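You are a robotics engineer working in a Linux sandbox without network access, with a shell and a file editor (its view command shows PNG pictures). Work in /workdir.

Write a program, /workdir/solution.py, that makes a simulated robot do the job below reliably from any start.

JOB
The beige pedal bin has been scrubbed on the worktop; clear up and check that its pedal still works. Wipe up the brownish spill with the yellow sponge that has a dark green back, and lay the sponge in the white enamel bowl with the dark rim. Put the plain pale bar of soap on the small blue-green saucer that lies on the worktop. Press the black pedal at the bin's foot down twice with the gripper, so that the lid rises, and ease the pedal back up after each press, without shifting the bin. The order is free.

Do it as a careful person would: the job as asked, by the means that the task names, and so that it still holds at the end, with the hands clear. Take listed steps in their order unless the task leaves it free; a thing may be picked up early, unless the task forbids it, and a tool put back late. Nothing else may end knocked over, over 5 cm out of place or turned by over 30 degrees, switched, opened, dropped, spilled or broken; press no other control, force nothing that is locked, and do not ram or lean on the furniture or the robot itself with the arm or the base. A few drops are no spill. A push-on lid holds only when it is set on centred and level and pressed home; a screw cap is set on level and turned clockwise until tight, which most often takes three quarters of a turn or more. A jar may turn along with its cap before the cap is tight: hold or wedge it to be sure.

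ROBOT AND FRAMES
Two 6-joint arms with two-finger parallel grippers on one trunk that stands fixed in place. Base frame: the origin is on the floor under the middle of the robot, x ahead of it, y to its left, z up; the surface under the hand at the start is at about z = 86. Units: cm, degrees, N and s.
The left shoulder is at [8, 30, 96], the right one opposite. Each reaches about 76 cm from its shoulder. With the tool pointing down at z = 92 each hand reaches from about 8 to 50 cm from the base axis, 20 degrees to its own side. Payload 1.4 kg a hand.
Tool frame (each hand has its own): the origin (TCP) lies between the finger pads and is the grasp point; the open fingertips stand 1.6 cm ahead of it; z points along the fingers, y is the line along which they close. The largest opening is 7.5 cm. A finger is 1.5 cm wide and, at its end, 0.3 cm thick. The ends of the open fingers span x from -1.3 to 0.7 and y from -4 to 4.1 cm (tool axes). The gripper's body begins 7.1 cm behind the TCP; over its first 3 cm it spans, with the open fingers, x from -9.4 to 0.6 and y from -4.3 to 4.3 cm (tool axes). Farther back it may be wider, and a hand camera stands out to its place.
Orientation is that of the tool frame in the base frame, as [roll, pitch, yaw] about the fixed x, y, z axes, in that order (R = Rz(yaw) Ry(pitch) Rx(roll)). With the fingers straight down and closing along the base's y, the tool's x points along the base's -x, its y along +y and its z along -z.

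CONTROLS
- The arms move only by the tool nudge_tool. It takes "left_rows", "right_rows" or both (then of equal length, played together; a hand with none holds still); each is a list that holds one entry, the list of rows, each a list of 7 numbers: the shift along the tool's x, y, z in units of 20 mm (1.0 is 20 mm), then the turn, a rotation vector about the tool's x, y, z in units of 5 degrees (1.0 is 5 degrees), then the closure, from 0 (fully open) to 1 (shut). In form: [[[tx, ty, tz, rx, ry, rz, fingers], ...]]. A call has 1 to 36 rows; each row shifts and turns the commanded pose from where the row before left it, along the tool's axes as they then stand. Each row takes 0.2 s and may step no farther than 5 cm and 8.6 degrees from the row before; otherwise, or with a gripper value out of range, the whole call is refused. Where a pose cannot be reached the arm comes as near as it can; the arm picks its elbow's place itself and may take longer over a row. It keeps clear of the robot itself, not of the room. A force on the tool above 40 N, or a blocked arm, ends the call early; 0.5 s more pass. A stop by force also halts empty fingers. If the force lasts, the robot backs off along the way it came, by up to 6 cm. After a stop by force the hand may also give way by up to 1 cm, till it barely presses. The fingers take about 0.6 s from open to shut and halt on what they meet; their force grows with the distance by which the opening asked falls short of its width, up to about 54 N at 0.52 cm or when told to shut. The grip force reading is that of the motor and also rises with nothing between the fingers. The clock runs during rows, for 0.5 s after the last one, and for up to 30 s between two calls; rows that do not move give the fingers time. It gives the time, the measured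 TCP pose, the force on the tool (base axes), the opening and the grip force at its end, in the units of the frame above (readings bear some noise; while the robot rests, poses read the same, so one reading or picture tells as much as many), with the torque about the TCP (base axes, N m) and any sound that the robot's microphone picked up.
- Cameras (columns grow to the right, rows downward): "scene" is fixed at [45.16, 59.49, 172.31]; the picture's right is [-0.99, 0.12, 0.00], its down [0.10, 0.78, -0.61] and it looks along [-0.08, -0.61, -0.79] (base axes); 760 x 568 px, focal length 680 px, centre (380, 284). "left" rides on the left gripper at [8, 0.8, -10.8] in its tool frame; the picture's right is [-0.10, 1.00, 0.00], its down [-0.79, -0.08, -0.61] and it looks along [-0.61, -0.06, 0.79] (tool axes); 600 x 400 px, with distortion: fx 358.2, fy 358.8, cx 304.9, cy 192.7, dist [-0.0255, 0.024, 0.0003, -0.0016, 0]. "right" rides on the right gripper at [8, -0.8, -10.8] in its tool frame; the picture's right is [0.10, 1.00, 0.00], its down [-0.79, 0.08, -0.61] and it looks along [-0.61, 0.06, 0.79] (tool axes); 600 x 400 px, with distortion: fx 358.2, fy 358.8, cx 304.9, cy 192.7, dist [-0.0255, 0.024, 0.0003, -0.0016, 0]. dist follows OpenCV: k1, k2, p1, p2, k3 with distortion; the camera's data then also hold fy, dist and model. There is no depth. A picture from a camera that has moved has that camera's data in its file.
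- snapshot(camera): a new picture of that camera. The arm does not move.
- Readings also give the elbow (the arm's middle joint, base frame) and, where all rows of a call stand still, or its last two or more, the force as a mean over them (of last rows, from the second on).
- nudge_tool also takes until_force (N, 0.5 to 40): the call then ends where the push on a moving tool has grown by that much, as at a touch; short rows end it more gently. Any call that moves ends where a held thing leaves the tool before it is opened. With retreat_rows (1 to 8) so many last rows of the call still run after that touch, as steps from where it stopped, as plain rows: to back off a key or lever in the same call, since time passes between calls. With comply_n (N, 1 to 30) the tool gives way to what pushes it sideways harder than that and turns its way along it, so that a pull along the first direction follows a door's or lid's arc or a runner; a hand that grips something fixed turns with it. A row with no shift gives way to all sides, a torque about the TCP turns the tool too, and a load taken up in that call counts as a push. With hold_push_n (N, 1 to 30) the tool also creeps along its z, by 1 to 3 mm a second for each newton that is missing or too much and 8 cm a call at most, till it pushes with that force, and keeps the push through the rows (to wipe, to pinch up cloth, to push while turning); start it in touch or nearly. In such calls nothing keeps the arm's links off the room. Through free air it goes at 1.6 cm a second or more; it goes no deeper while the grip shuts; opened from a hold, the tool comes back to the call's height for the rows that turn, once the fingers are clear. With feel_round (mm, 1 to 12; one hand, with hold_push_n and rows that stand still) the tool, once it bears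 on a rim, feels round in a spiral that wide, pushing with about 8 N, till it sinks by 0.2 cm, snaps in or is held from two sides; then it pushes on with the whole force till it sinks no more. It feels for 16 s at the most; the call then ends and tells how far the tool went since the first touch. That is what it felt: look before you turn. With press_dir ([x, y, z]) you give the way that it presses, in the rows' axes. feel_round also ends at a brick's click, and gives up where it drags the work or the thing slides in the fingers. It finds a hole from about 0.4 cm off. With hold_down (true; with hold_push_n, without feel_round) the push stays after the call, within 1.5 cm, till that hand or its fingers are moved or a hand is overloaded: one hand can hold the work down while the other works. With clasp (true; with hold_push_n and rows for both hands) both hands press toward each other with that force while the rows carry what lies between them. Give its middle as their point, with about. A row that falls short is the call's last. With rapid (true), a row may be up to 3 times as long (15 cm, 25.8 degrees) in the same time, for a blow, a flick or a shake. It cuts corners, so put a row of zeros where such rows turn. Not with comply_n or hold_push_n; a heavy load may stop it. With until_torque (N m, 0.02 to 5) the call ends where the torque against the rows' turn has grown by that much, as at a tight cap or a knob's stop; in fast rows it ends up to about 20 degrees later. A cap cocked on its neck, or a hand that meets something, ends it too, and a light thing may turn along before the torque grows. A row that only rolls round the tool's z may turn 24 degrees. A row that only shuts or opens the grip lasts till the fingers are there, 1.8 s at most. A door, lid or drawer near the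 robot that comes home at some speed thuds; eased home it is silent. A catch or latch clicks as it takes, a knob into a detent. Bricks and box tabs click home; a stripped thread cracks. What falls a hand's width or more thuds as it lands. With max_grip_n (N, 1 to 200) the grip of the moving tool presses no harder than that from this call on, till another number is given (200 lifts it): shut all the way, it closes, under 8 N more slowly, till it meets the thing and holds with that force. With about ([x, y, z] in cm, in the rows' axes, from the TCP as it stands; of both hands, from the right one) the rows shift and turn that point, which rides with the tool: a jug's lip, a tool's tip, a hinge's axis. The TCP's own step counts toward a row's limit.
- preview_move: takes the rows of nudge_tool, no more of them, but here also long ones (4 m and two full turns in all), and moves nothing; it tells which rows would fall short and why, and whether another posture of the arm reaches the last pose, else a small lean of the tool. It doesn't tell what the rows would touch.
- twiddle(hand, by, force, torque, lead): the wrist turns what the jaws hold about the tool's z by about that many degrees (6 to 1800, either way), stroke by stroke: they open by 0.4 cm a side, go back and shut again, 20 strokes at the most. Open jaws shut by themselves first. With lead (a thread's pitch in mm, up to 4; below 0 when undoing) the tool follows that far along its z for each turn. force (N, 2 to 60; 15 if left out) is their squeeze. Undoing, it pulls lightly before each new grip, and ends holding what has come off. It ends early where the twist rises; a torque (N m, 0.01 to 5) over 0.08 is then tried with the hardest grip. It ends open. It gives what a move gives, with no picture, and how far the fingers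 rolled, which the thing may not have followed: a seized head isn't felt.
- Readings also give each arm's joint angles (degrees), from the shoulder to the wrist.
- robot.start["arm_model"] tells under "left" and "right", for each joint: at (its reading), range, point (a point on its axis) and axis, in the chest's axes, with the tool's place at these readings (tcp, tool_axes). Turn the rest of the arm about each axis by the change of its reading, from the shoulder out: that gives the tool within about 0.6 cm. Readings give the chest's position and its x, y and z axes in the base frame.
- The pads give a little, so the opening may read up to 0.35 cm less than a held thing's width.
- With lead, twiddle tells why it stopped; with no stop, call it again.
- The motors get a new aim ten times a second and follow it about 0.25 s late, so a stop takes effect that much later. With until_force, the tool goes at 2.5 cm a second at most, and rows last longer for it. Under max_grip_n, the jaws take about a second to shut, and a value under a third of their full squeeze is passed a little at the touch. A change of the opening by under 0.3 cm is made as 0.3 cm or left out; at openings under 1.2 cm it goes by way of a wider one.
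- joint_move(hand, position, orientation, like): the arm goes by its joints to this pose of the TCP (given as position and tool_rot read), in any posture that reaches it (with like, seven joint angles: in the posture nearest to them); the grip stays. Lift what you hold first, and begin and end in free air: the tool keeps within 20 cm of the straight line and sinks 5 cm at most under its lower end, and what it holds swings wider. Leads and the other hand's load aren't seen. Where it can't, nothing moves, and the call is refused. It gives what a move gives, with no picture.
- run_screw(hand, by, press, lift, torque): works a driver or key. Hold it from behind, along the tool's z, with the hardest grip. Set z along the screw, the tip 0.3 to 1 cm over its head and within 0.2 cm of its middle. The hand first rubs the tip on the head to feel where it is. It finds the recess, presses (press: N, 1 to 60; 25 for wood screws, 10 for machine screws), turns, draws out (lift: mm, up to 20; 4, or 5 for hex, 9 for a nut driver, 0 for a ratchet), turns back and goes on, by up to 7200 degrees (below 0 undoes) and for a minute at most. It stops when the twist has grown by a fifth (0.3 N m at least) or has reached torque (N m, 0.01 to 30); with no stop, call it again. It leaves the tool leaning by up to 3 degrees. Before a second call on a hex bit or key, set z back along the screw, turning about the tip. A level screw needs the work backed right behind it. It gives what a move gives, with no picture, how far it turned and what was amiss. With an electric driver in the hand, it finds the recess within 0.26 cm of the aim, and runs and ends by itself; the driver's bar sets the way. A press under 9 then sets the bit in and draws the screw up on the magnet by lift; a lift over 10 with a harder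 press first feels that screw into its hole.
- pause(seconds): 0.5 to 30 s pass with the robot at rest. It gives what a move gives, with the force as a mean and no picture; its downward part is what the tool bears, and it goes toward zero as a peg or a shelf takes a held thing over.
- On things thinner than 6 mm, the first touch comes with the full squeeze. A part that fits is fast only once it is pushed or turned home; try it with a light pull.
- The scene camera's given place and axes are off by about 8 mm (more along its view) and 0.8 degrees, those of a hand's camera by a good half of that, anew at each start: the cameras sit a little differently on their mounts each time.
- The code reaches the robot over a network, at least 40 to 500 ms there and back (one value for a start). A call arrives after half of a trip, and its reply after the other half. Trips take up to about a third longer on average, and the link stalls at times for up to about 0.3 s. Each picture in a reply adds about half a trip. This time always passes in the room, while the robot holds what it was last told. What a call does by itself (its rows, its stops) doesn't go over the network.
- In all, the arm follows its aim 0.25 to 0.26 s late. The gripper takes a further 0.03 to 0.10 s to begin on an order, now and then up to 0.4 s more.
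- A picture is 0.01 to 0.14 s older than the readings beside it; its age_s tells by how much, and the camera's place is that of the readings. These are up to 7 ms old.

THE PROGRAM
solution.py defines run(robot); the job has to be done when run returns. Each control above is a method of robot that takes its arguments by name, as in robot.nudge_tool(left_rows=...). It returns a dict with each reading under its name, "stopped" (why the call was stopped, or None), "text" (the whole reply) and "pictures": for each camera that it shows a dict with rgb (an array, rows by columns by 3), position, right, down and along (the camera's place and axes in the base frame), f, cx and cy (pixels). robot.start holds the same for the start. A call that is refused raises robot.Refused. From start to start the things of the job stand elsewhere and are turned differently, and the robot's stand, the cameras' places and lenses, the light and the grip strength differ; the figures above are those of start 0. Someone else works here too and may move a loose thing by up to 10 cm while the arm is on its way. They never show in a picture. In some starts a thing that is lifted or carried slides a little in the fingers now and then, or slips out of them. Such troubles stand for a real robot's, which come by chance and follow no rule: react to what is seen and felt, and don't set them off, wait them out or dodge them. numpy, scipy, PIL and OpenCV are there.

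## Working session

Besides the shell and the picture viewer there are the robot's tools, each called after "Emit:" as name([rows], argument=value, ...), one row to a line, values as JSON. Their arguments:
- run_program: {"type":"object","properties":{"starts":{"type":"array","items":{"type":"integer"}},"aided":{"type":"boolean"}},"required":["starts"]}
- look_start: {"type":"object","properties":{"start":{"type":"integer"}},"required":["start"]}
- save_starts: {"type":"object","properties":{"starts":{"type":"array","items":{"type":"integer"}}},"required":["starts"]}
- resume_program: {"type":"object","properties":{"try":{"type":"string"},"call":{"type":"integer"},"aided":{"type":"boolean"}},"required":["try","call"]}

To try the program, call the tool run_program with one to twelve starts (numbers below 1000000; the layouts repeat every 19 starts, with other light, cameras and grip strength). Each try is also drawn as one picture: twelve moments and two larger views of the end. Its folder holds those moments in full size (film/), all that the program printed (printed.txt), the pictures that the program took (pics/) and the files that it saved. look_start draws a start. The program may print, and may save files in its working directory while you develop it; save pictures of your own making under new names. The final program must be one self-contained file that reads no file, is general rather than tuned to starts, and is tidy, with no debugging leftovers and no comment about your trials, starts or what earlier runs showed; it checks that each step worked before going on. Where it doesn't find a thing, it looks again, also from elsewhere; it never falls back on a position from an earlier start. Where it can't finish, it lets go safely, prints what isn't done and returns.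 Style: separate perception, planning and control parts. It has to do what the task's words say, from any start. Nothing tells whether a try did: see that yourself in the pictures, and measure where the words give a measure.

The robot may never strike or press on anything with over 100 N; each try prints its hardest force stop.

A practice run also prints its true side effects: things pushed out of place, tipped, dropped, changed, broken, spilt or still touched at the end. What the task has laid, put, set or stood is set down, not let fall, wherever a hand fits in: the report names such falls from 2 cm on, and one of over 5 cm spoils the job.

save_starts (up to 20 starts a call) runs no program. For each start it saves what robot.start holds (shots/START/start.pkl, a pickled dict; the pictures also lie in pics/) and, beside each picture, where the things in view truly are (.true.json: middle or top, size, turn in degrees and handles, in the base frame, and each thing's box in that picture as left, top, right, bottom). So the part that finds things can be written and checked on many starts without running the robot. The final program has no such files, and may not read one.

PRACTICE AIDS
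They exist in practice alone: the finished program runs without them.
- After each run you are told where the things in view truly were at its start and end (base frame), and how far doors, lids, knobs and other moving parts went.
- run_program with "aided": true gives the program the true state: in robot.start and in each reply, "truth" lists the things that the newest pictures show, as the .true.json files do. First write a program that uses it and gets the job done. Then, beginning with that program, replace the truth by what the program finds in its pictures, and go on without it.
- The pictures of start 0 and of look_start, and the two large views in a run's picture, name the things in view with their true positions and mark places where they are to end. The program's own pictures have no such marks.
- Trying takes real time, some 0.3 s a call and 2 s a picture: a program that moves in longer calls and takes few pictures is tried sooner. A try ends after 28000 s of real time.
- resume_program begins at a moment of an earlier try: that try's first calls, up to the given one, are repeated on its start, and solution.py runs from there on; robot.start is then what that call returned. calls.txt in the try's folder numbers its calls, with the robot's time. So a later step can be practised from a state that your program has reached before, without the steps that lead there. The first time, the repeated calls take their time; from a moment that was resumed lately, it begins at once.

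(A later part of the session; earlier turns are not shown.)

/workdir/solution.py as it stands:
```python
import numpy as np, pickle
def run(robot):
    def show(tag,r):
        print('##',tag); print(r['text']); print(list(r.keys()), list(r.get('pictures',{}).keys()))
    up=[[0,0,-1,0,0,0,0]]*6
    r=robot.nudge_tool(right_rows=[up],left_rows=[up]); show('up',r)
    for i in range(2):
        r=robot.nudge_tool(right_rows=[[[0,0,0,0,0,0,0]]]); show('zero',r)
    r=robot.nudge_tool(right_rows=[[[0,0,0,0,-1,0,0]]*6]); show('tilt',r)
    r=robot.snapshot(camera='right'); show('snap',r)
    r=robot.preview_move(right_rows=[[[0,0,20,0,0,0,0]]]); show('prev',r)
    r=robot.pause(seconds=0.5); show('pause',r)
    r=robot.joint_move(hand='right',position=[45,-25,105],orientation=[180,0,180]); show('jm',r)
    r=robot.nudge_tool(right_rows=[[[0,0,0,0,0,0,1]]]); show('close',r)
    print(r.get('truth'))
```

View /workdir/runs/002_start0/film.png

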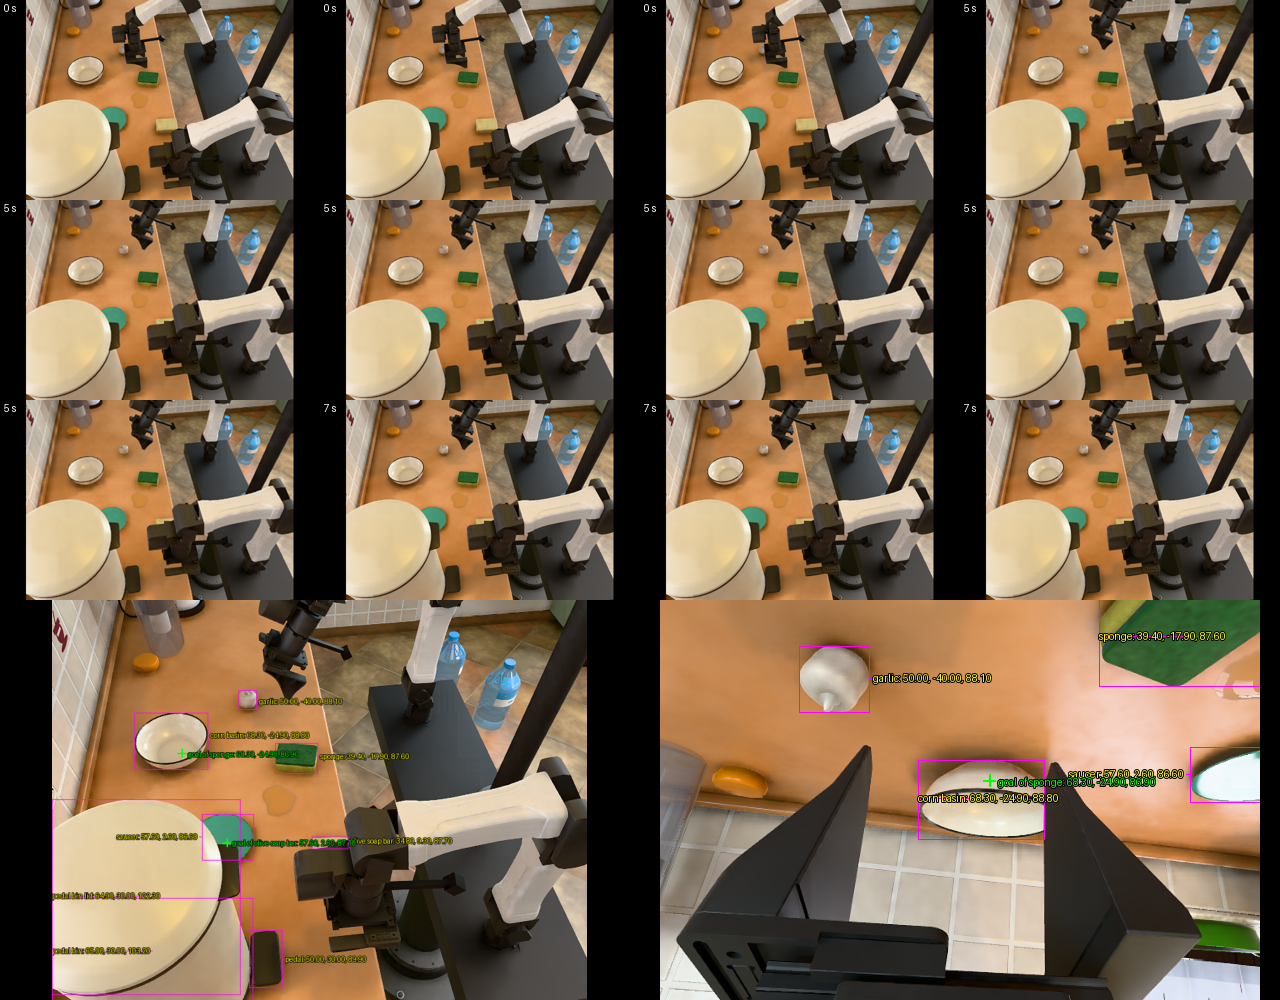

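```bash
cd /workdir; mkdir -p src; cat > src/kin.py <<'E'
import numpy as np
from scipy.spatial.transform import Rotation as Rot
UP=np.array([0,0,1.])
def rpy(a): return Rot.from_euler('xyz',a,degrees=True).as_matrix()
def tool_axes(azimuth,tilt,roll=0.):
    return Rot.from_euler('ZYZ',[azimuth,180-tilt,roll],degrees=True).as_matrix()
SIDE={'left':1,'right':-1}
L2,L3,L4,L5,OFF,BEND=26.39,25.23,7.39,16.65,4.37,13.77
def ik(hand,p,R):
    s=SIDE[hand]
    w=p-L5*R[:,2]-OFF*R[:,0]
    d=w-np.array([6,30*s,96.])
    a=np.arctan2(d[1],d[0]); f=np.array([np.cos(a),np.sin(a),0]); n=np.array([-f[1],f[0],0])
    z=R[:,2]
    j5=np.arcsin(np.clip(z@n,-1,1))
    pit=np.arctan2(z@f,z[2])%(2*np.pi)
    u=np.sin(pit)*f+np.cos(pit)*UP
    q=d-2*f-L4*u
    r,h=q@f,q[2]; D=np.hypot(r,h)
    c=np.clip((D*D-L2*L2-L3*L3)/(2*L2*L3),-1,1)
    e=np.arccos(c)
    j2=np.arctan2(r,h)-np.arctan2(L3*np.sin(e),L2+L3*np.cos(e))
    j3=np.degrees(e)+BEND
    j4=np.degrees(pit-j2)-j3
    x0=np.cross(n,u)
    j6=np.degrees(np.arctan2(np.cross(x0,R[:,0])@z,x0@R[:,0]))
    return np.array([np.degrees(a),np.degrees(j2),j3,j4,np.degrees(j5),j6]),D
if __name__=='__main__':
    import pickle
    for i in (0,3,4,8):
        d=pickle.load(open(f'shots/{i}/start.pkl','rb'))
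        for h in SIDE:
            print(h,ik(h,np.array(d[h+'_position']),rpy(d[h+'_tool_rot']))[0].round(1),d[h+'_joint angles'])
    print(tool_axes(0,30).round(2))
    for t in (-20,-10,0,10,20,30,45):
        row=[]
        for x in range(15,70,5):
            zs=[z for z in np.arange(88,140,.5) if (lambda q,D:D<51 and abs(q[3])<86 and q[2]<172 and q[1]>-85)(*ik('right',np.array([x,-30,z]),tool_axes(0,t)))]
            row.append(f'{x}:{max(zs) if zs else 0:5.1f}')
        print(t,' '.join(row))
E
python3 src/kin.py
```

```text
left [  0.3   8.  117.8  54.    0.4   0.3] [-0.2, 8.1, 0.0, 117.8, 54.0, 90.4, -0.2]
right [ 0.3 26.5 93.4 59.8 -0.4 -0.3] [0.3, 26.6, 0.0, 93.2, 59.9, 90.4, -0.3]
left [ -0.5 -52.1 164.4  29.2   1.   16.4] [0.6, -51.9, 0.0, 164.4, 29.0, 91.1, -16.4]
right [-0.1 26.5 93.2 59.5 -0.3  0.2] [-0.2, 26.5, 0.0, 93.2, 59.4, 90.3, 0.2]
left [ 0.2 26.6 93.2 60.5  0.3  0.3] [-0.2, 26.7, 0.0, 93.0, 60.6, 90.3, -0.3]
right [-37.2  28.1  90.7  60.6  -0.1 -37. ] [-37.1, 28.2, 0.0, 90.7, 60.6, 90.1, -36.9]
left [ 0.2 26.5 93.1 60.   0.3  0.2] [-0.2, 26.6, 0.0, 93.1, 60.0, 90.3, -0.3]
right [-50.9  25.5  94.6  59.5  -0.7 -50.7] [-50.9, 25.6, 0.0, 94.5, 59.4, 90.6, -50.7]
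[[-0.87  0.    0.5 ]
 [ 0.    1.    0.  ]
 [-0.5   0.   -0.87]]
-20 15: 96.0 20: 96.5 25: 96.0 30: 95.0 35: 92.0 40: 88.0 45:  0.0 50:  0.0 55:  0.0 60:  0.0 65:  0.0
-10 15: 97.5 20: 98.5 25: 99.0 30: 98.5 35: 97.0 40: 94.5 45: 89.5 50:  0.0 55:  0.0 60:  0.0 65:  0.0
0 15: 98.5 20:101.0 25:102.0 30:102.5 35:101.5 40: 99.5 45: 96.5 50: 91.5 55:  0.0 60:  0.0 65:  0.0
10 15:100.5 20:103.5 25:105.5 30:106.0 35:106.0 40:105.0 45:102.5 50: 99.0 55: 91.0 60:  0.0 65:  0.0
20 15:102.5 20:106.5 25:109.0 30:110.5 35:110.5 40:110.0 45:108.0 50:105.0 55: 99.5 60: 89.0 65:  0.0
30 15:105.5 20:110.0 25:113.0 30:114.5 35:115.5 40:115.0 45:113.5 50:111.0 55:106.0 60: 99.0 65:  0.0
45 15:111.5 20:117.0 25:120.0 30:122.0 35:122.5 40:122.5 45:121.0 50:118.0 55:114.5 60:109.5 65:103.0
```

```bash
cd /workdir; python3 - <<'E'
k=open('src/kin.py').read().split("if __name__")[0]
open('src/kin0.py','w').write(k+'''
class Arm:
    def __init__(s,robot,hand):
        s.robot,s.hand,s.grip=robot,hand,0.; s.take(robot.start)
    def take(s,r):
        h=s.hand; s.r=r
        s.p=np.array(r[h+'_position']); s.R=rpy(r[h+'_tool_rot']); s.f=np.array(r[h+'_ft_force']); s.gap=r[h+'_finger_gap']
    def rows(s,pts,step=2.5,turn=6.):
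        out=[]; p,R=s.p,s.R
        for q,Q in pts:
            q=np.array(q,float); w=Rot.from_matrix(R.T@Q).as_rotvec()
            n=max(1,int(np.ceil(max(np.linalg.norm(q-p)/step,np.degrees(np.linalg.norm(w))/turn))))
            for i in range(n):
                Ri=R@Rot.from_rotvec(w*i/n).as_matrix()
                out.append([*map(float,Ri.T@(q-p)/n/2),*map(float,np.degrees(w)/n/5),s.grip])
            p,R=q,Q
        return out
    def send(s,rows,**kw):
        for i in range(0,len(rows),36):
            s.take(s.robot.nudge_tool(**{s.hand+'_rows':[rows[i:i+36]]},**kw))
            if s.r['stopped']: break
        return s.r['stopped']
    def go(s,p,R=None,step=2.5,**kw):
        R=s.R if R is None else R
        st=s.send(s.rows([(p,R)],step),**kw)
        print('%6.1f'%s.r['time'],s.hand,'to',np.round(p,1),'err',(s.p-p).round(2),'rot',np.degrees(Rot.from_matrix(s.R@R.T).as_rotvec()).round(1),'f',s.f,'gap',s.gap,st or '',[l for l in s.r['text'].split('\\n') if not l.startswith(('left','right','chest','time'))])
        return st
''')
E
cat src/kin0.py > solution.py; cat >> solution.py <<'E'
import pickle
def run(robot):
    T={t['name']:t for t in robot.start['truth']}
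    L,Rr=Arm(robot,'left'),Arm(robot,'right')
    log=[]
    def snap(a,tag):
        r=robot.snapshot(camera=a.hand); log.append(dict(tag=tag,hand=a.hand,p=a.p,R=a.R,q=a.r[a.hand+'_joint angles'],pic=r['pictures'][a.hand],truth=r['truth']))
    for a in (L,Rr): a.go(a.p+[0,0,9])
    so=np.array(T['olive soap bar']['centre']); sp=np.array(T['sponge']['centre'])
    c=np.array(T['sponge']['corners']); e=c[0]-c[1]; f=c[1]-c[2]; e=e if np.linalg.norm(e)>np.linalg.norm(f) else f
    for a,o,yaw in ((Rr,sp,np.degrees(np.arctan2(e[1],e[0]))),(L,so,T['olive soap bar']['yaw'])):
        s=SIDE[a.hand]
        rad=np.degrees(np.arctan2(o[1]-30*s,o[0]-6)); yaw=(yaw-rad+90)%180-90+rad
        a.go([30,25*s,101],tool_axes(-45*s,0)); snap(a,'survey')
        a.go([35,15*s,101],tool_axes(-20*s,0)); snap(a,'survey2')
        for tilt,back,up in ((0,5,10),(0,0,6),(25,3,10),(25,3,6),(50,6,10),(50,6,6)):
            R=tool_axes(yaw,tilt); d=np.array([np.cos(np.radians(yaw)),np.sin(np.radians(yaw)),0])
            p=o-back*d+[0,0,up]
            q,D=ik(a.hand,p,R)
            if D>51: continue
            a.go(p,R); snap(a,f'{tilt},{back},{up}')
        a.go(a.p+[0,0,6]); a.go([28,35*s,100],tool_axes(0,0))
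    log.append(dict(tag='scene',pic=robot.snapshot(camera='scene')['pictures']['scene']))
    pickle.dump(dict(T=T,log=log),open('log.pkl','wb'))
    a=Rr; a.go([38,-55,92],tool_axes(-30,0)); a.grip=1.
    a.go([38,-55,88.5]); a.go([38,-55,86.5],step=.3)
    for i in range(3): a.go(a.p)
    a.go([38,-55,92])
    a.go([38,-55,86],until_force=4,step=.3)
    for i in range(2): a.go(a.p)
    a.go([38,-55,92])
E
```

```text
(no output)
```

Emit:
run_program(starts=[0,10,12], aided=true)

```text
start 0: the program ran to its end; ended at 53 s after 50 calls; force stops 0; side effects: sponge was laid on the spill, not wiped over it; picture: runs/003_start0/film.png
truly, at the start (base frame, cm): sponge middle [39.4, -17.9, 87.6]; corn basin middle [68.3, -24.9, 88.8], turned -4.0 degrees; olive soap bar middle [34.8, 9.3, 87.7], turned 176.0 degrees; saucer middle [57.6, 2.6, 86.6], turned 4.0 degrees; pedal middle [50.0, 30.0, 89.9], turned to -0.0 degrees (shut 0.0, open 6.0); garlic middle [50.0, -40.0, 88.1], turned -90.0 degrees; utensil drawer middle [50.4, 38.7, 70.8], slid to 0.0 (shut 0.0, open 35.1); towel drawer middle [50.5, -9.4, 70.9], slid to 0.0 (shut 0.0, open 35.1); pedal bin middle [65.0, 30.0, 103.2], turned -90.0 degrees
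truly, at the end (base frame, cm): sponge middle [39.4, -17.9, 87.6]; corn basin middle [68.3, -24.9, 88.8], turned -4.0 degrees; olive soap bar middle [34.8, 9.3, 87.7], turned 176.0 degrees; saucer middle [57.6, 2.6, 86.6], turned 4.0 degrees; pedal middle [50.0, 30.0, 89.9], turned to -0.0 degrees (shut 0.0, open 6.0); garlic middle [50.0, -40.0, 88.1], turned -90.0 degrees; pedal bin middle [65.0, 30.0, 103.2], turned -90.0 degrees; filter funnel middle [73.0, -70.5, 101.4], turned -90.0 degrees; filter jug middle [73.0, -73.9, 98.3], turned -90.0 degrees; amber glass coaster middle [78.0, -60.5, 87.2], turned -90.0 degrees; pedal bin lid middle [64.9, 30.0, 122.3], turned to -0.0 degrees (shut 0.0, open 94.0)
truly, parts that move: pedal turns from 0 (shut) to 6 (open) degrees: -0 at the start, -0 to -0 on the way, -0 at the end; utensil drawer slides from 0 (shut) to 351 (open) mm: 0 at the start, 0 to 0 on the way, 0 at the end; towel drawer slides from 0 (shut) to 351 (open) mm: 0 at the start, 0 to 0 on the way, 0 at the end; pedal bin lid turns from 0 (shut) to 94 (open) degrees: -0 at the start, -0 to -0 on the way, -0 at the end
t [ 0.  -0.1  0.4] f [ 3.9 -0.2  0.5] gap 7.5  []
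  25.1 left to [ 35  15 101] err [-0.12  0.21  0.39] rot [-0.2 -0.7 -0.7] f [-6.   4.1 -4.9] gap 7.5  []
  26.8 left to [29.8  9.6 97.7] err [ 0.18 -0.17 -0.19] rot [ 0.6  0.6 -0. ] f [ 4.3 -3.   1.4] gap 7.5  []
  28.3 left to [34.8  9.3 93.7] err [-0.3   0.01  0.37] rot [-0.2 -0.3  0.3] f [-2.8  1.8 -0.2] gap 7.5  []
  30.2 left to [31.8  9.5 97.7] err [ 0.26 -0.16 -0.34] rot [ 0.   0.2 -0.3] f [ 4.3 -4.2  2.2] gap 7.5  []
  31.5 left to [31.8  9.5 93.7] err [ 0.04 -0.1   0.24] rot [-0.4 -0.2  0. ] f [ 1.8 -0.5  1.5] gap 7.5  []
  33.3 left to [28.8  9.7 97.7] err [ 0.09  0.   -0.07] rot [ 0.4  0.2 -0. ] f [ 2.8 -4.1  3.1] gap 7.5  []
  34.6 left to [28.8  9.7 93.7] err [-0.07 -0.02  0.31] rot [-0.5 -0.5 -0.1] f [ 0.  -0.1  1.7] gap 7.5  []
  36.1 left to [ 28.7   9.7 100. ] err [ 0.02  0.11 -0.9 ] rot [ 0.8  0.5 -0.1] f [ 1.5  1.4 -3.3] gap 7.5  []
  39.0 left to [ 28  35 100] err [-0.48 -0.15  0.16] rot [-0.5 -0.6  0.5] f [-5.4 -2.2 -4. ] gap 7.5  []
  41.9 right to [ 38 -55  92] err [0.32 0.41 0.21] rot [-0.2  0.   1. ] f [-8.3  6.1 -2.1] gap 7.5  []
  42.9 right to [ 38.  -55.   88.5] err [ 0.21 -0.2   0.51] rot [-0.2 -0.3 -0.6] f [0.  2.3 2. ] gap 0.0  []
  45.4 right to [ 38.  -55.   86.5] err [ 0.13 -0.27  1.11] rot [-0.5 -0.6 -0.1] f [ 7.4 -5.2  8.3] gap 0.0  []
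  46.2 right to [ 38.1 -55.3  87.6] err [ 0.    0.   -0.01] rot [-0.  -0.1 -0. ] f [ 3.9 -1.7  7.6] gap 0.0  []
  47.1 right to [ 38.1 -55.3  87.6] err [0. 0. 0.] rot [0. 0. 0.] f [ 4.6 -3.1  8. ] gap 0.0  []
  47.9 right to [ 38.1 -55.3  87.6] err [0. 0. 0.] rot [0. 0. 0.] f [ 4.  -2.6  8. ] gap 0.0  []
  49.0 right to [ 38 -55  92] err [-0.4   0.23 -2.24] rot [1.3 1.8 0.1] f [-2.5  2.8 -1.9] gap 0.0  []
  50.4 right to [ 38 -55  86] err [-0.19  0.08  3.7 ] rot [-0.4 -0.5  0. ] f [ 0.3 -1.6  0. ] gap 0.0 stopped in row 4 (right hand): the force on the tool changed by as much as was asked; the commanded pose now lies on the row's line, as far along as the tool got ["stopped in row 4 (right hand): the force on the tool changed by as much as was asked; the commanded pose now lies on the row's line, as far along as the tool got"]
  51.2 right to [ 37.8 -54.9  89.7] err [-0.02 -0.04 -0.01] rot [0. 0. 0.] f [-0.6 -0.3 -0.2] gap 0.0  []
  52.1 right to [ 37.8 -55.   89.7] err [0.   0.   0.01] rot [ 0.  -0.  -0.1] f [0.2 0.4 0.4] gap 0.0  []
  52.9 right to [ 38 -55  92] err [-0.01  0.11  0.14] rot [-0.  -0.1  0.2] f [-8.9  7.  -3.4] gap 0.0  []

start 10: the program ran to its end; ended at 51 s after 50 calls; force stops 0; side effects: sponge was laid on the spill, not wiped over it; picture: runs/003_start10/film.png
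truly, at the start (base frame, cm): sponge middle [43.9, -23.3, 87.6]; corn basin middle [68.5, -18.3, 88.8], turned 127.0 degrees; olive soap bar middle [41.2, 4.1, 87.7], turned -165.0 degrees; saucer middle [70.4, 5.6, 86.6], turned -101.0 degrees; pedal middle [55.0, 30.0, 89.9], turned to -0.0 degrees (shut 0.0, open 6.0); utensil drawer middle [55.4, 38.7, 70.8], slid to 0.0 (shut 0.0, open 35.1); garlic middle [55.0, -40.0, 88.1], turned -90.0 degrees; pedal bin middle [70.0, 30.0, 103.2], turned -90.0 degrees; towel drawer middle [55.5, -9.4, 70.9], slid to 0.0 (shut 0.0, open 35.1); odds drawer middle [55.5, -55.0, 70.8], slid to 0.0 (shut 0.0, open 35.1)
truly, at the end (base frame, cm): sponge middle [43.9, -23.3, 87.6]; corn basin middle [68.5, -18.3, 88.8], turned 127.0 degrees; olive soap bar middle [41.2, 4.1, 87.7], turned -165.0 degrees; saucer middle [70.4, 5.6, 86.6], turned -101.0 degrees; pedal middle [55.0, 30.0, 89.9], turned to -0.0 degrees (shut 0.0, open 6.0); garlic middle [55.0, -40.0, 88.1], turned -90.0 degrees; odds drawer middle [55.5, -55.0, 70.8], slid to 0.0 (shut 0.0, open 35.1); utensil drawer middle [55.4, 38.7, 70.8], slid to 0.0 (shut 0.0, open 35.1); pedal bin middle [70.0, 30.0, 103.2], turned -90.0 degrees; filter funnel middle [78.0, -70.5, 101.4], turned -90.0 degrees; filter jug middle [78.0, -73.9, 98.3], turned -90.0 degrees
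truly, parts that move: pedal turns from 0 (shut) to 6 (open) degrees: -0 at the start, -0 to -0 on the way, -0 at the end; utensil drawer slides from 0 (shut) to 351 (open) mm: 0 at the start, 0 to 0 on the way, 0 at the end; towel drawer slides from 0 (shut) to 351 (open) mm: 0 at the start, 0 to 0 on the way, 0 at the end; odds drawer slides from 0 (shut) to 351 (open) mm: 0 at the start, 0 to 0 on the way, 0 at the end; pedal bin lid turns from 0 (shut) to 94 (open) degrees: -0 at the start, -0 to -0 on the way, -0 at the end
 0.41] rot [-0.2 -1.1  0.7] f [3.6 0.1 1.2] gap 7.5  []
  23.6 left to [ 35  15 101] err [-0.36  0.13  0.11] rot [ 0.1  0.1 -0.8] f [-8.3  4.1 -4.2] gap 7.5  []
  25.6 left to [36.4  2.8 97.7] err [ 0.17 -0.12  0.02] rot [-0.4 -0.5  0.1] f [-9.3  5.6 -4.8] gap 7.5  []
  27.0 left to [41.2  4.1 93.7] err [-0.54 -0.17  0.14] rot [0.3 0.4 0.1] f [-7.8  4.3 -2.9] gap 7.5  []
  28.7 left to [38.3  3.3 97.7] err [ 0.42  0.14 -0.68] rot [ 0.6  1.3 -0.3] f [ 5.  -3.3  3.1] gap 7.5  []
  29.9 left to [38.3  3.3 93.7] err [ 0.11 -0.05 -0.06] rot [-0.3 -0.3 -0.1] f [ 4.8 -4.1  1.5] gap 7.5  []
  31.6 left to [35.4  2.5 97.7] err [-0.13  0.06  0.06] rot [ 0.3  0.4 -0. ] f [ 1.5 -3.9  0.9] gap 7.5  []
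  32.8 left to [35.4  2.5 93.7] err [ 0.02 -0.22  0.75] rot [-1.2 -1.1  0.3] f [ 1.5 -4.   2.2] gap 7.5  []
  34.2 left to [ 35.4   2.3 100.4] err [ 0.06  0.11 -1.23] rot [ 1.2  0.8 -0.1] f [ 1.2  0.2 -3. ] gap 7.5  []
  37.6 left to [ 28  35 100] err [-0.22 -0.11  0.4 ] rot [-0.1 -1.1 -0. ] f [-4.3 -3.3 -4. ] gap 7.5  []
  40.4 right to [ 38 -55  92] err [ 0.16 -0.04  0.32] rot [-0.3 -0.4  0.8] f [-9.7  8.3 -2.6] gap 7.5  []
  41.9 right to [ 38.  -55.   88.5] err [-0.03 -0.08  0.06] rot [ 0.2  0.3 -0.1] f [ 1.4 -1.2  1.7] gap 0.0  []
  43.9 right to [ 38.  -55.   86.5] err [ 0.1  -0.13  1.25] rot [-0.4 -0.5 -0. ] f [ 4.9 -3.   8.3] gap 0.0  []
  44.7 right to [ 38.1 -55.1  87.8] err [0. 0. 0.] rot [0. 0. 0.] f [ 4.8 -4.5  7.5] gap 0.0  []
  45.6 right to [ 38.1 -55.1  87.8] err [0. 0. 0.] rot [0. 0. 0.] f [ 4.7 -4.1  7.6] gap 0.0  []
  46.4 right to [ 38.1 -55.1  87.8] err [0. 0. 0.] rot [0. 0. 0.] f [ 3.9 -3.9  7. ] gap 0.0  []
  47.4 right to [ 38 -55  92] err [-0.25  0.16 -1.86] rot [0.8 0.9 0. ] f [-2.1  2.  -1.9] gap 0.0  []
  48.8 right to [ 38 -55  86] err [-0.08  0.04  3.98] rot [-0.2 -0.4 -0.1] f [ 2.4 -1.2  0.9] gap 0.0 stopped in row 4 (right hand): the force on the tool changed by as much as was asked; the commanded pose now lies on the row's line, as far along as the tool got ["stopped in row 4 (right hand): the force on the tool changed by as much as was asked; the commanded pose now lies on the row's line, as far along as the tool got"]
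  49.6 right to [ 37.9 -55.   90. ] err [ 0.   -0.02  0.01] rot [ 0.   0.  -0.2] f [ 6.4 -3.8  0.7] gap 0.0  []
  50.4 right to [ 37.9 -55.   90. ] err [ 0.    0.03 -0.01] rot [ 0.   0.1 -0. ] f [ 1.7 -1.9  0.2] gap 0.0  []
  51.4 right to [ 38 -55  92] err [-0.07  0.11 -0.11] rot [0. 0. 0.] f [-5.6  4.  -2.1] gap 0.0  []

start 12: the program ran to its end; ended at 51 s after 50 calls; force stops 0; side effects: sponge was laid on the spill, not wiped over it; picture: runs/003_start12/film.png
truly, at the start (base frame, cm): sponge middle [45.6, -18.9, 87.6]; corn basin middle [65.3, -21.9, 88.8], turned 119.0 degrees; olive soap bar middle [45.0, 13.7, 87.7], turned -70.0 degrees; saucer middle [67.9, 8.2, 86.6], turned 178.0 degrees; pedal middle [50.0, 35.0, 89.9], turned to -0.0 degrees (shut 0.0, open 6.0); garlic middle [50.0, -35.0, 88.1], turned -90.0 degrees; utensil drawer middle [50.4, 43.7, 70.8], slid to 0.0 (shut 0.0, open 35.1); towel drawer middle [50.5, -4.4, 70.9], slid to 0.0 (shut 0.0, open 35.1); pedal bin middle [65.0, 35.0, 103.2], turned -90.0 degrees
truly, at the end (base frame, cm): sponge middle [45.6, -18.9, 87.6]; corn basin middle [65.3, -21.9, 88.8], turned 119.0 degrees; olive soap bar middle [45.0, 13.7, 87.7], turned -70.0 degrees; saucer middle [67.9, 8.2, 86.6], turned 178.0 degrees; pedal middle [50.0, 35.0, 89.9], turned to -0.0 degrees (shut 0.0, open 6.0); garlic middle [50.0, -35.0, 88.1], turned -90.0 degrees; filter funnel middle [73.0, -65.5, 101.4], turned -90.0 degrees; filter jug middle [73.0, -68.9, 98.3], turned -90.0 degrees; pedal bin middle [65.0, 35.0, 103.2], turned -90.0 degrees; amber glass coaster middle [78.0, -55.5, 87.2], turned -90.0 degrees; coffee pot switch middle [60.8, -91.2, 89.8], turned to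 -0.0 degrees (shut 0.0, open 14.0); pedal bin lid middle [64.9, 35.0, 122.3], turned to -0.0 degrees (shut 0.0, open 94.0); coffee pot base middle [69.0, -86.5, 87.1], turned -78.0 degrees
truly, parts that move: pedal turns from 0 (shut) to 6 (open) degrees: -0 at the start, -0 to -0 on the way, -0 at the end; utensil drawer slides from 0 (shut) to 351 (open) mm: 0 at the start, 0 to 0 on the way, 0 at the end; towel drawer slides from 0 (shut) to 351 (open) mm: 0 at the start, 0 to 0 on the way, 0 at the end; pedal bin lid turns from 0 (shut) to 94 (open) degrees: -0 at the start, -0 to -0 on the way, -0 at the end; odds drawer slides from 0 (shut) to 351 (open) mm: 0 at the start, 0 to 0 on the way, 0 at the end; coffee pot switch turns from 0 (shut) to 14 (open) degrees: -0 at the start, -0 to -0 on the way, -0 at the end
] err [-0.11  0.    0.1 ] rot [-0.3 -0.   0.7] f [ 4.3 -0.5  0.5] gap 7.51  []
  23.6 left to [ 35  15 101] err [ 0.24 -0.06  0.52] rot [-0.5 -1.9 -0.6] f [-5.7  3.1 -3.8] gap 7.51  []
  26.2 left to [43.3 18.4 97.7] err [-0.07 -0.25 -0.07] rot [ 0.1 -0.3 -0. ] f [-3.6 -0.4 -0.1] gap 7.51  []
  27.5 left to [45.  13.7 93.7] err [-0.33  0.55  0.01] rot [0.6 1.  0. ] f [-9.4  4.9 -2. ] gap 7.51  []
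  29.2 left to [44.  16.5 97.7] err [ 0.05 -0.35 -0.67] rot [0.5 1.  0.1] f [ 7.  -1.5  2.9] gap 7.51  []
  30.4 left to [44.  16.5 93.7] err [-0.06  0.   -0.04] rot [0.  0.3 0.2] f [ 6.7 -2.4  1.9] gap 7.51  []
  32.1 left to [42.9 19.3 97.7] err [-0.06  0.05  0.21] rot [ 0.1 -0.1  0.1] f [4.9 0.1 0.7] gap 7.51  []
  33.2 left to [42.9 19.3 93.7] err [ 0.12 -0.06  0.66] rot [-0.1 -1.4 -0.4] f [-1.  -0.1  3. ] gap 7.51  []
  34.5 left to [ 43.1  19.3 100.4] err [ 0.    0.07 -1.1 ] rot [0.  1.5 0. ] f [-2.8 -0.3 -2.5] gap 7.51  []
  38.1 left to [ 28  35 100] err [-0.06 -0.07  0.2 ] rot [-0.7 -1.2 -0.5] f [-2.2 -1.3 -1.6] gap 7.51  []
  40.9 right to [ 38 -55  92] err [-0.25 -0.09  0.54] rot [-0.5 -0.3  0.2] f [-8.   6.7 -2.6] gap 7.51  []
  42.4 right to [ 38.  -55.   88.5] err [ 0.07 -0.39  0.03] rot [-0.2 -0.1 -0.3] f [0.5 0.3 1.2] gap 0.0  []
  44.3 right to [ 38.  -55.   86.5] err [ 0.11 -0.22  1.2 ] rot [-0.4 -0.3 -0. ] f [ 5.6 -6.1  8.1] gap 0.0  []
  45.1 right to [ 38.1 -55.2  87.7] err [-0.01  0.    0.  ] rot [0. 0. 0.] f [ 5.7 -5.   7.7] gap 0.0  []
  45.9 right to [ 38.1 -55.2  87.7] err [0. 0. 0.] rot [0. 0. 0.] f [ 5.7 -5.5  8.1] gap 0.0  []
  46.7 right to [ 38.1 -55.2  87.7] err [0. 0. 0.] rot [0. 0. 0.] f [ 5.7 -4.9  7.8] gap 0.0  []
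  47.7 right to [ 38 -55  92] err [-0.36  0.32 -2.08] rot [1.3 1.6 0. ] f [-3.8  2.5 -2.5] gap 0.0  []
  48.8 right to [ 38 -55  86] err [-0.34  0.2   3.93] rot [-0.1 -0.   0. ] f [-0.3 -0.4  0.1] gap 0.0 stopped in row 2 (right hand): the force on the tool changed by as much as was asked; the commanded pose now lies on the row's line, as far along as the tool got ["stopped in row 2 (right hand): the force on the tool changed by as much as was asked; the commanded pose now lies on the row's line, as far along as the tool got"]
  49.6 right to [ 37.7 -54.8  89.9] err [0. 0. 0.] rot [0. 0. 0.] f [0.4 0.2 0.7] gap 0.0  []
  50.4 right to [ 37.7 -54.8  89.9] err [0. 0. 0.] rot [0. 0. 0.] f [ 0.1 -0.2 -0.1] gap 0.0  []
  51.1 right to [ 38 -55  92] err [ 0.12 -0.01  0.33] rot [-0.5 -0.6  0. ] f [-4.9  3.3 -0.7] gap 0.0  []
```

```bash
cd /workdir; cat > tmp/lm.py <<'E'
import pickle,cv2,numpy as np,sys
d=pickle.load(open(sys.argv[1]+'/log.pkl','rb'))
ims=[]
for e in d['log']:
    if e['tag']=='scene': continue
    im=cv2.resize(e['pic']['rgb'],(390,260),interpolation=cv2.INTER_AREA); cv2.putText(im,e['hand'][0]+' '+e['tag'],(5,18),0,.6,(255,255,255),2); ims.append(im)
while len(ims)%4: ims.append(ims[0]*0)
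cv2.imwrite('tmp/v.png',np.vstack([np.hstack(ims[i:i+4]) for i in range(0,len(ims),4)])[...,::-1])
E
python3 tmp/lm.py runs/003_start10
```

```text
(no output)
```

View /workdir/tmp/v.png

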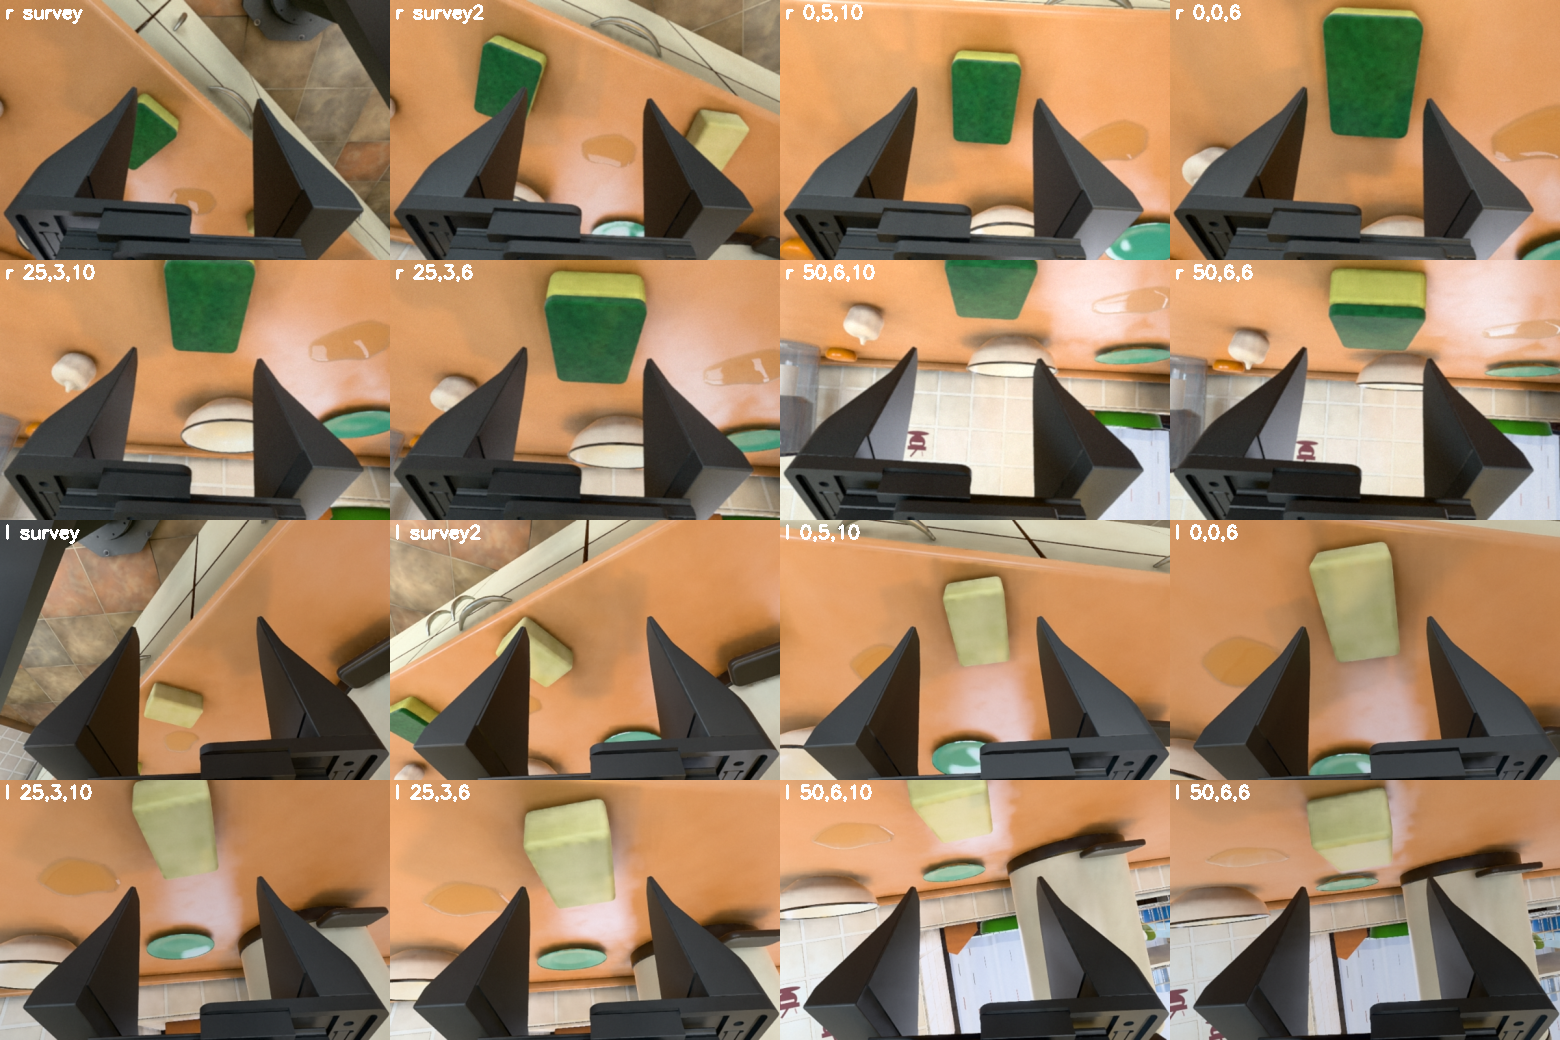

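```bash
cd /workdir; cat > tmp/col.py <<'E'
import json,pickle,numpy as np,cv2
for i in range(19):
    d=pickle.load(open(f'shots/{i}/start.pkl','rb'))
    t={x['name']:x for x in json.load(open(f'shots/{i}/pics/000_scene.true.json'))['things']}
    s=d['pictures']['scene']; lab=cv2.cvtColor(s['rgb'].astype(np.float32)/255,cv2.COLOR_RGB2Lab)
    def pr(P):
        v=np.array(P)-s['position']; return np.array([s['cx']+s['f']*(v@s['right'])/(v@s['along']),s['cy']+s['f']*(v@s['down'])/(v@s['along'])])
    o=f'{i:2d} '
    for n in ('sponge','olive soap bar','saucer','corn basin','pedal'):
        b=t[n]['box']; c=np.array([b[0]+b[2],b[1]+b[3]])/2; u,v=c.astype(int)
        o+=n[:4]+str(np.median(lab[v-5:v+2,u-4:u+4].reshape(-1,3),0).round().astype(int)).ljust(14)
    c0=pr(t['saucer']['centre']); b=t['saucer']['box']
    u,v=pr([55,t['pedal']['centre'][1]-42,86]).astype(int)
    o+='top'+str(np.median(lab[v-15:v+15,u-15:u+15].reshape(-1,3),0).round().astype(int))
    print(o,(np.array([b[0]+b[2],b[1]+b[3]])/2-c0).round())
E
python3 tmp/col.py
cat > tmp/sp.py <<'E'
import json,pickle,numpy as np,cv2
ims=[]
for i in range(19):
    d=pickle.load(open(f'shots/{i}/start.pkl','rb'))
    t={x['name']:x for x in json.load(open(f'shots/{i}/pics/000_scene.true.json'))['things']}
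    s=d['pictures']['scene']
    px,py=t['pedal']['centre'][:2]
    X,Y=np.meshgrid(np.arange(0,30,.1),np.arange(0,30,.1))
    P=np.stack([px+5-Y,py-20-X,X*0+86],-1); v=P-s['position']
    u=s['cx']+s['f']*(v@s['right'])/(v@s['along']); w=s['cy']+s['f']*(v@s['down'])/(v@s['along'])
    im=cv2.remap(s['rgb'],u.astype(np.float32),w.astype(np.float32),cv2.INTER_CUBIC); cv2.putText(im,str(i),(5,18),0,.6,(255,255,255),2); ims.append(im)
ims.append(ims[0]*0)
cv2.imwrite('tmp/v.png',np.vstack([np.hstack(ims[i:i+5]) for i in range(0,20,5)])[...,::-1])
E
python3 tmp/sp.py
```

```text
 0 spon[ 35 -30  25] oliv[76 -3 37]    sauc[ 58 -33   8] corn[71  3 21]    peda[18  2 18]    top[69 20 43] [ -0. -10.]
 1 spon[ 26 -29  26] oliv[74 -2 37]    sauc[ 56 -30   9] corn[76  3 20]    peda[16  2 17]    top[63 20 42] [8. 1.]
 2 spon[ 32 -22  20] oliv[72 -4 39]    sauc[ 58 -30   9] corn[70  2 23]    peda[15  1 14]    top[64 18 41] [-2. -4.]
 3 spon[ 41 -28  20] oliv[83 -4 39]    sauc[ 66 -31   6] corn[83  3 20]    peda[18  2 13]    top[74 20 42] [ -2. -14.]
 4 spon[ 34 -29  25] oliv[83  2 42]    sauc[ 61 -33  10] corn[91  6 20]    peda[12  2 12]    top[64 24 45] [12. 10.]
 5 spon[ 23 -18  11] oliv[73 -1 38]    sauc[ 57 -30   9] corn[80  4 20]    peda[15  1 14]    top[63 21 42] [6. 0.]
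 6 spon[ 29 -28  24] oliv[73 -1 33]    sauc[ 76 -15  -3] corn[72  3 17]    peda[12  2  8]    top[64 21 38] [-9. -2.]
 7 spon[ 27 -28  24] oliv[78  0 37]    sauc[ 60 -32   9] corn[78  4 19]    peda[11  2 10]    top[67 23 43] [12. -8.]
 8 spon[ 26 -28  24] oliv[70 -2 35]    sauc[ 53 -28   5] corn[67  2 16]    peda[11  2 11]    top[61 19 38] [ 2. -0.]
 9 spon[ 29 -27  24] oliv[73 -2 38]    sauc[ 54 -32  10] corn[76  3 20]    peda[10  0 10]    top[64 20 43] [-3.  0.]
10 spon[ 31 -28  23] oliv[75 -4 36]    sauc[ 59 -30   7] corn[79  1 18]    peda[9 0 9]       top[65 18 41] [ -1. -15.]
11 spon[ 26 -28  24] oliv[71 -2 34]    sauc[ 58 -28   5] corn[66  2 17]    peda[14  3 13]    top[65 19 39] [-4. -0.]
12 spon[ 30 -30  24] oliv[76 -4 35]    sauc[ 59 -30   6] corn[73  1 17]    peda[17  1 17]    top[67 18 40] [ 9. -3.]
13 spon[ 28 -29  25] oliv[75 -2 37]    sauc[ 58 -32   9] corn[82  2 15]    peda[9 2 9]       top[69 19 38] [-6. -9.]Traceback (most recent call last):
  File "/workdir/tmp/col.py", line 10, in <module>
    b=t[n]['box']; c=np.array([b[0]+b[2],b[1]+b[3]])/2; u,v=c.astype(int)
      ~~~~^^^^^^^
KeyError: 'box'
```

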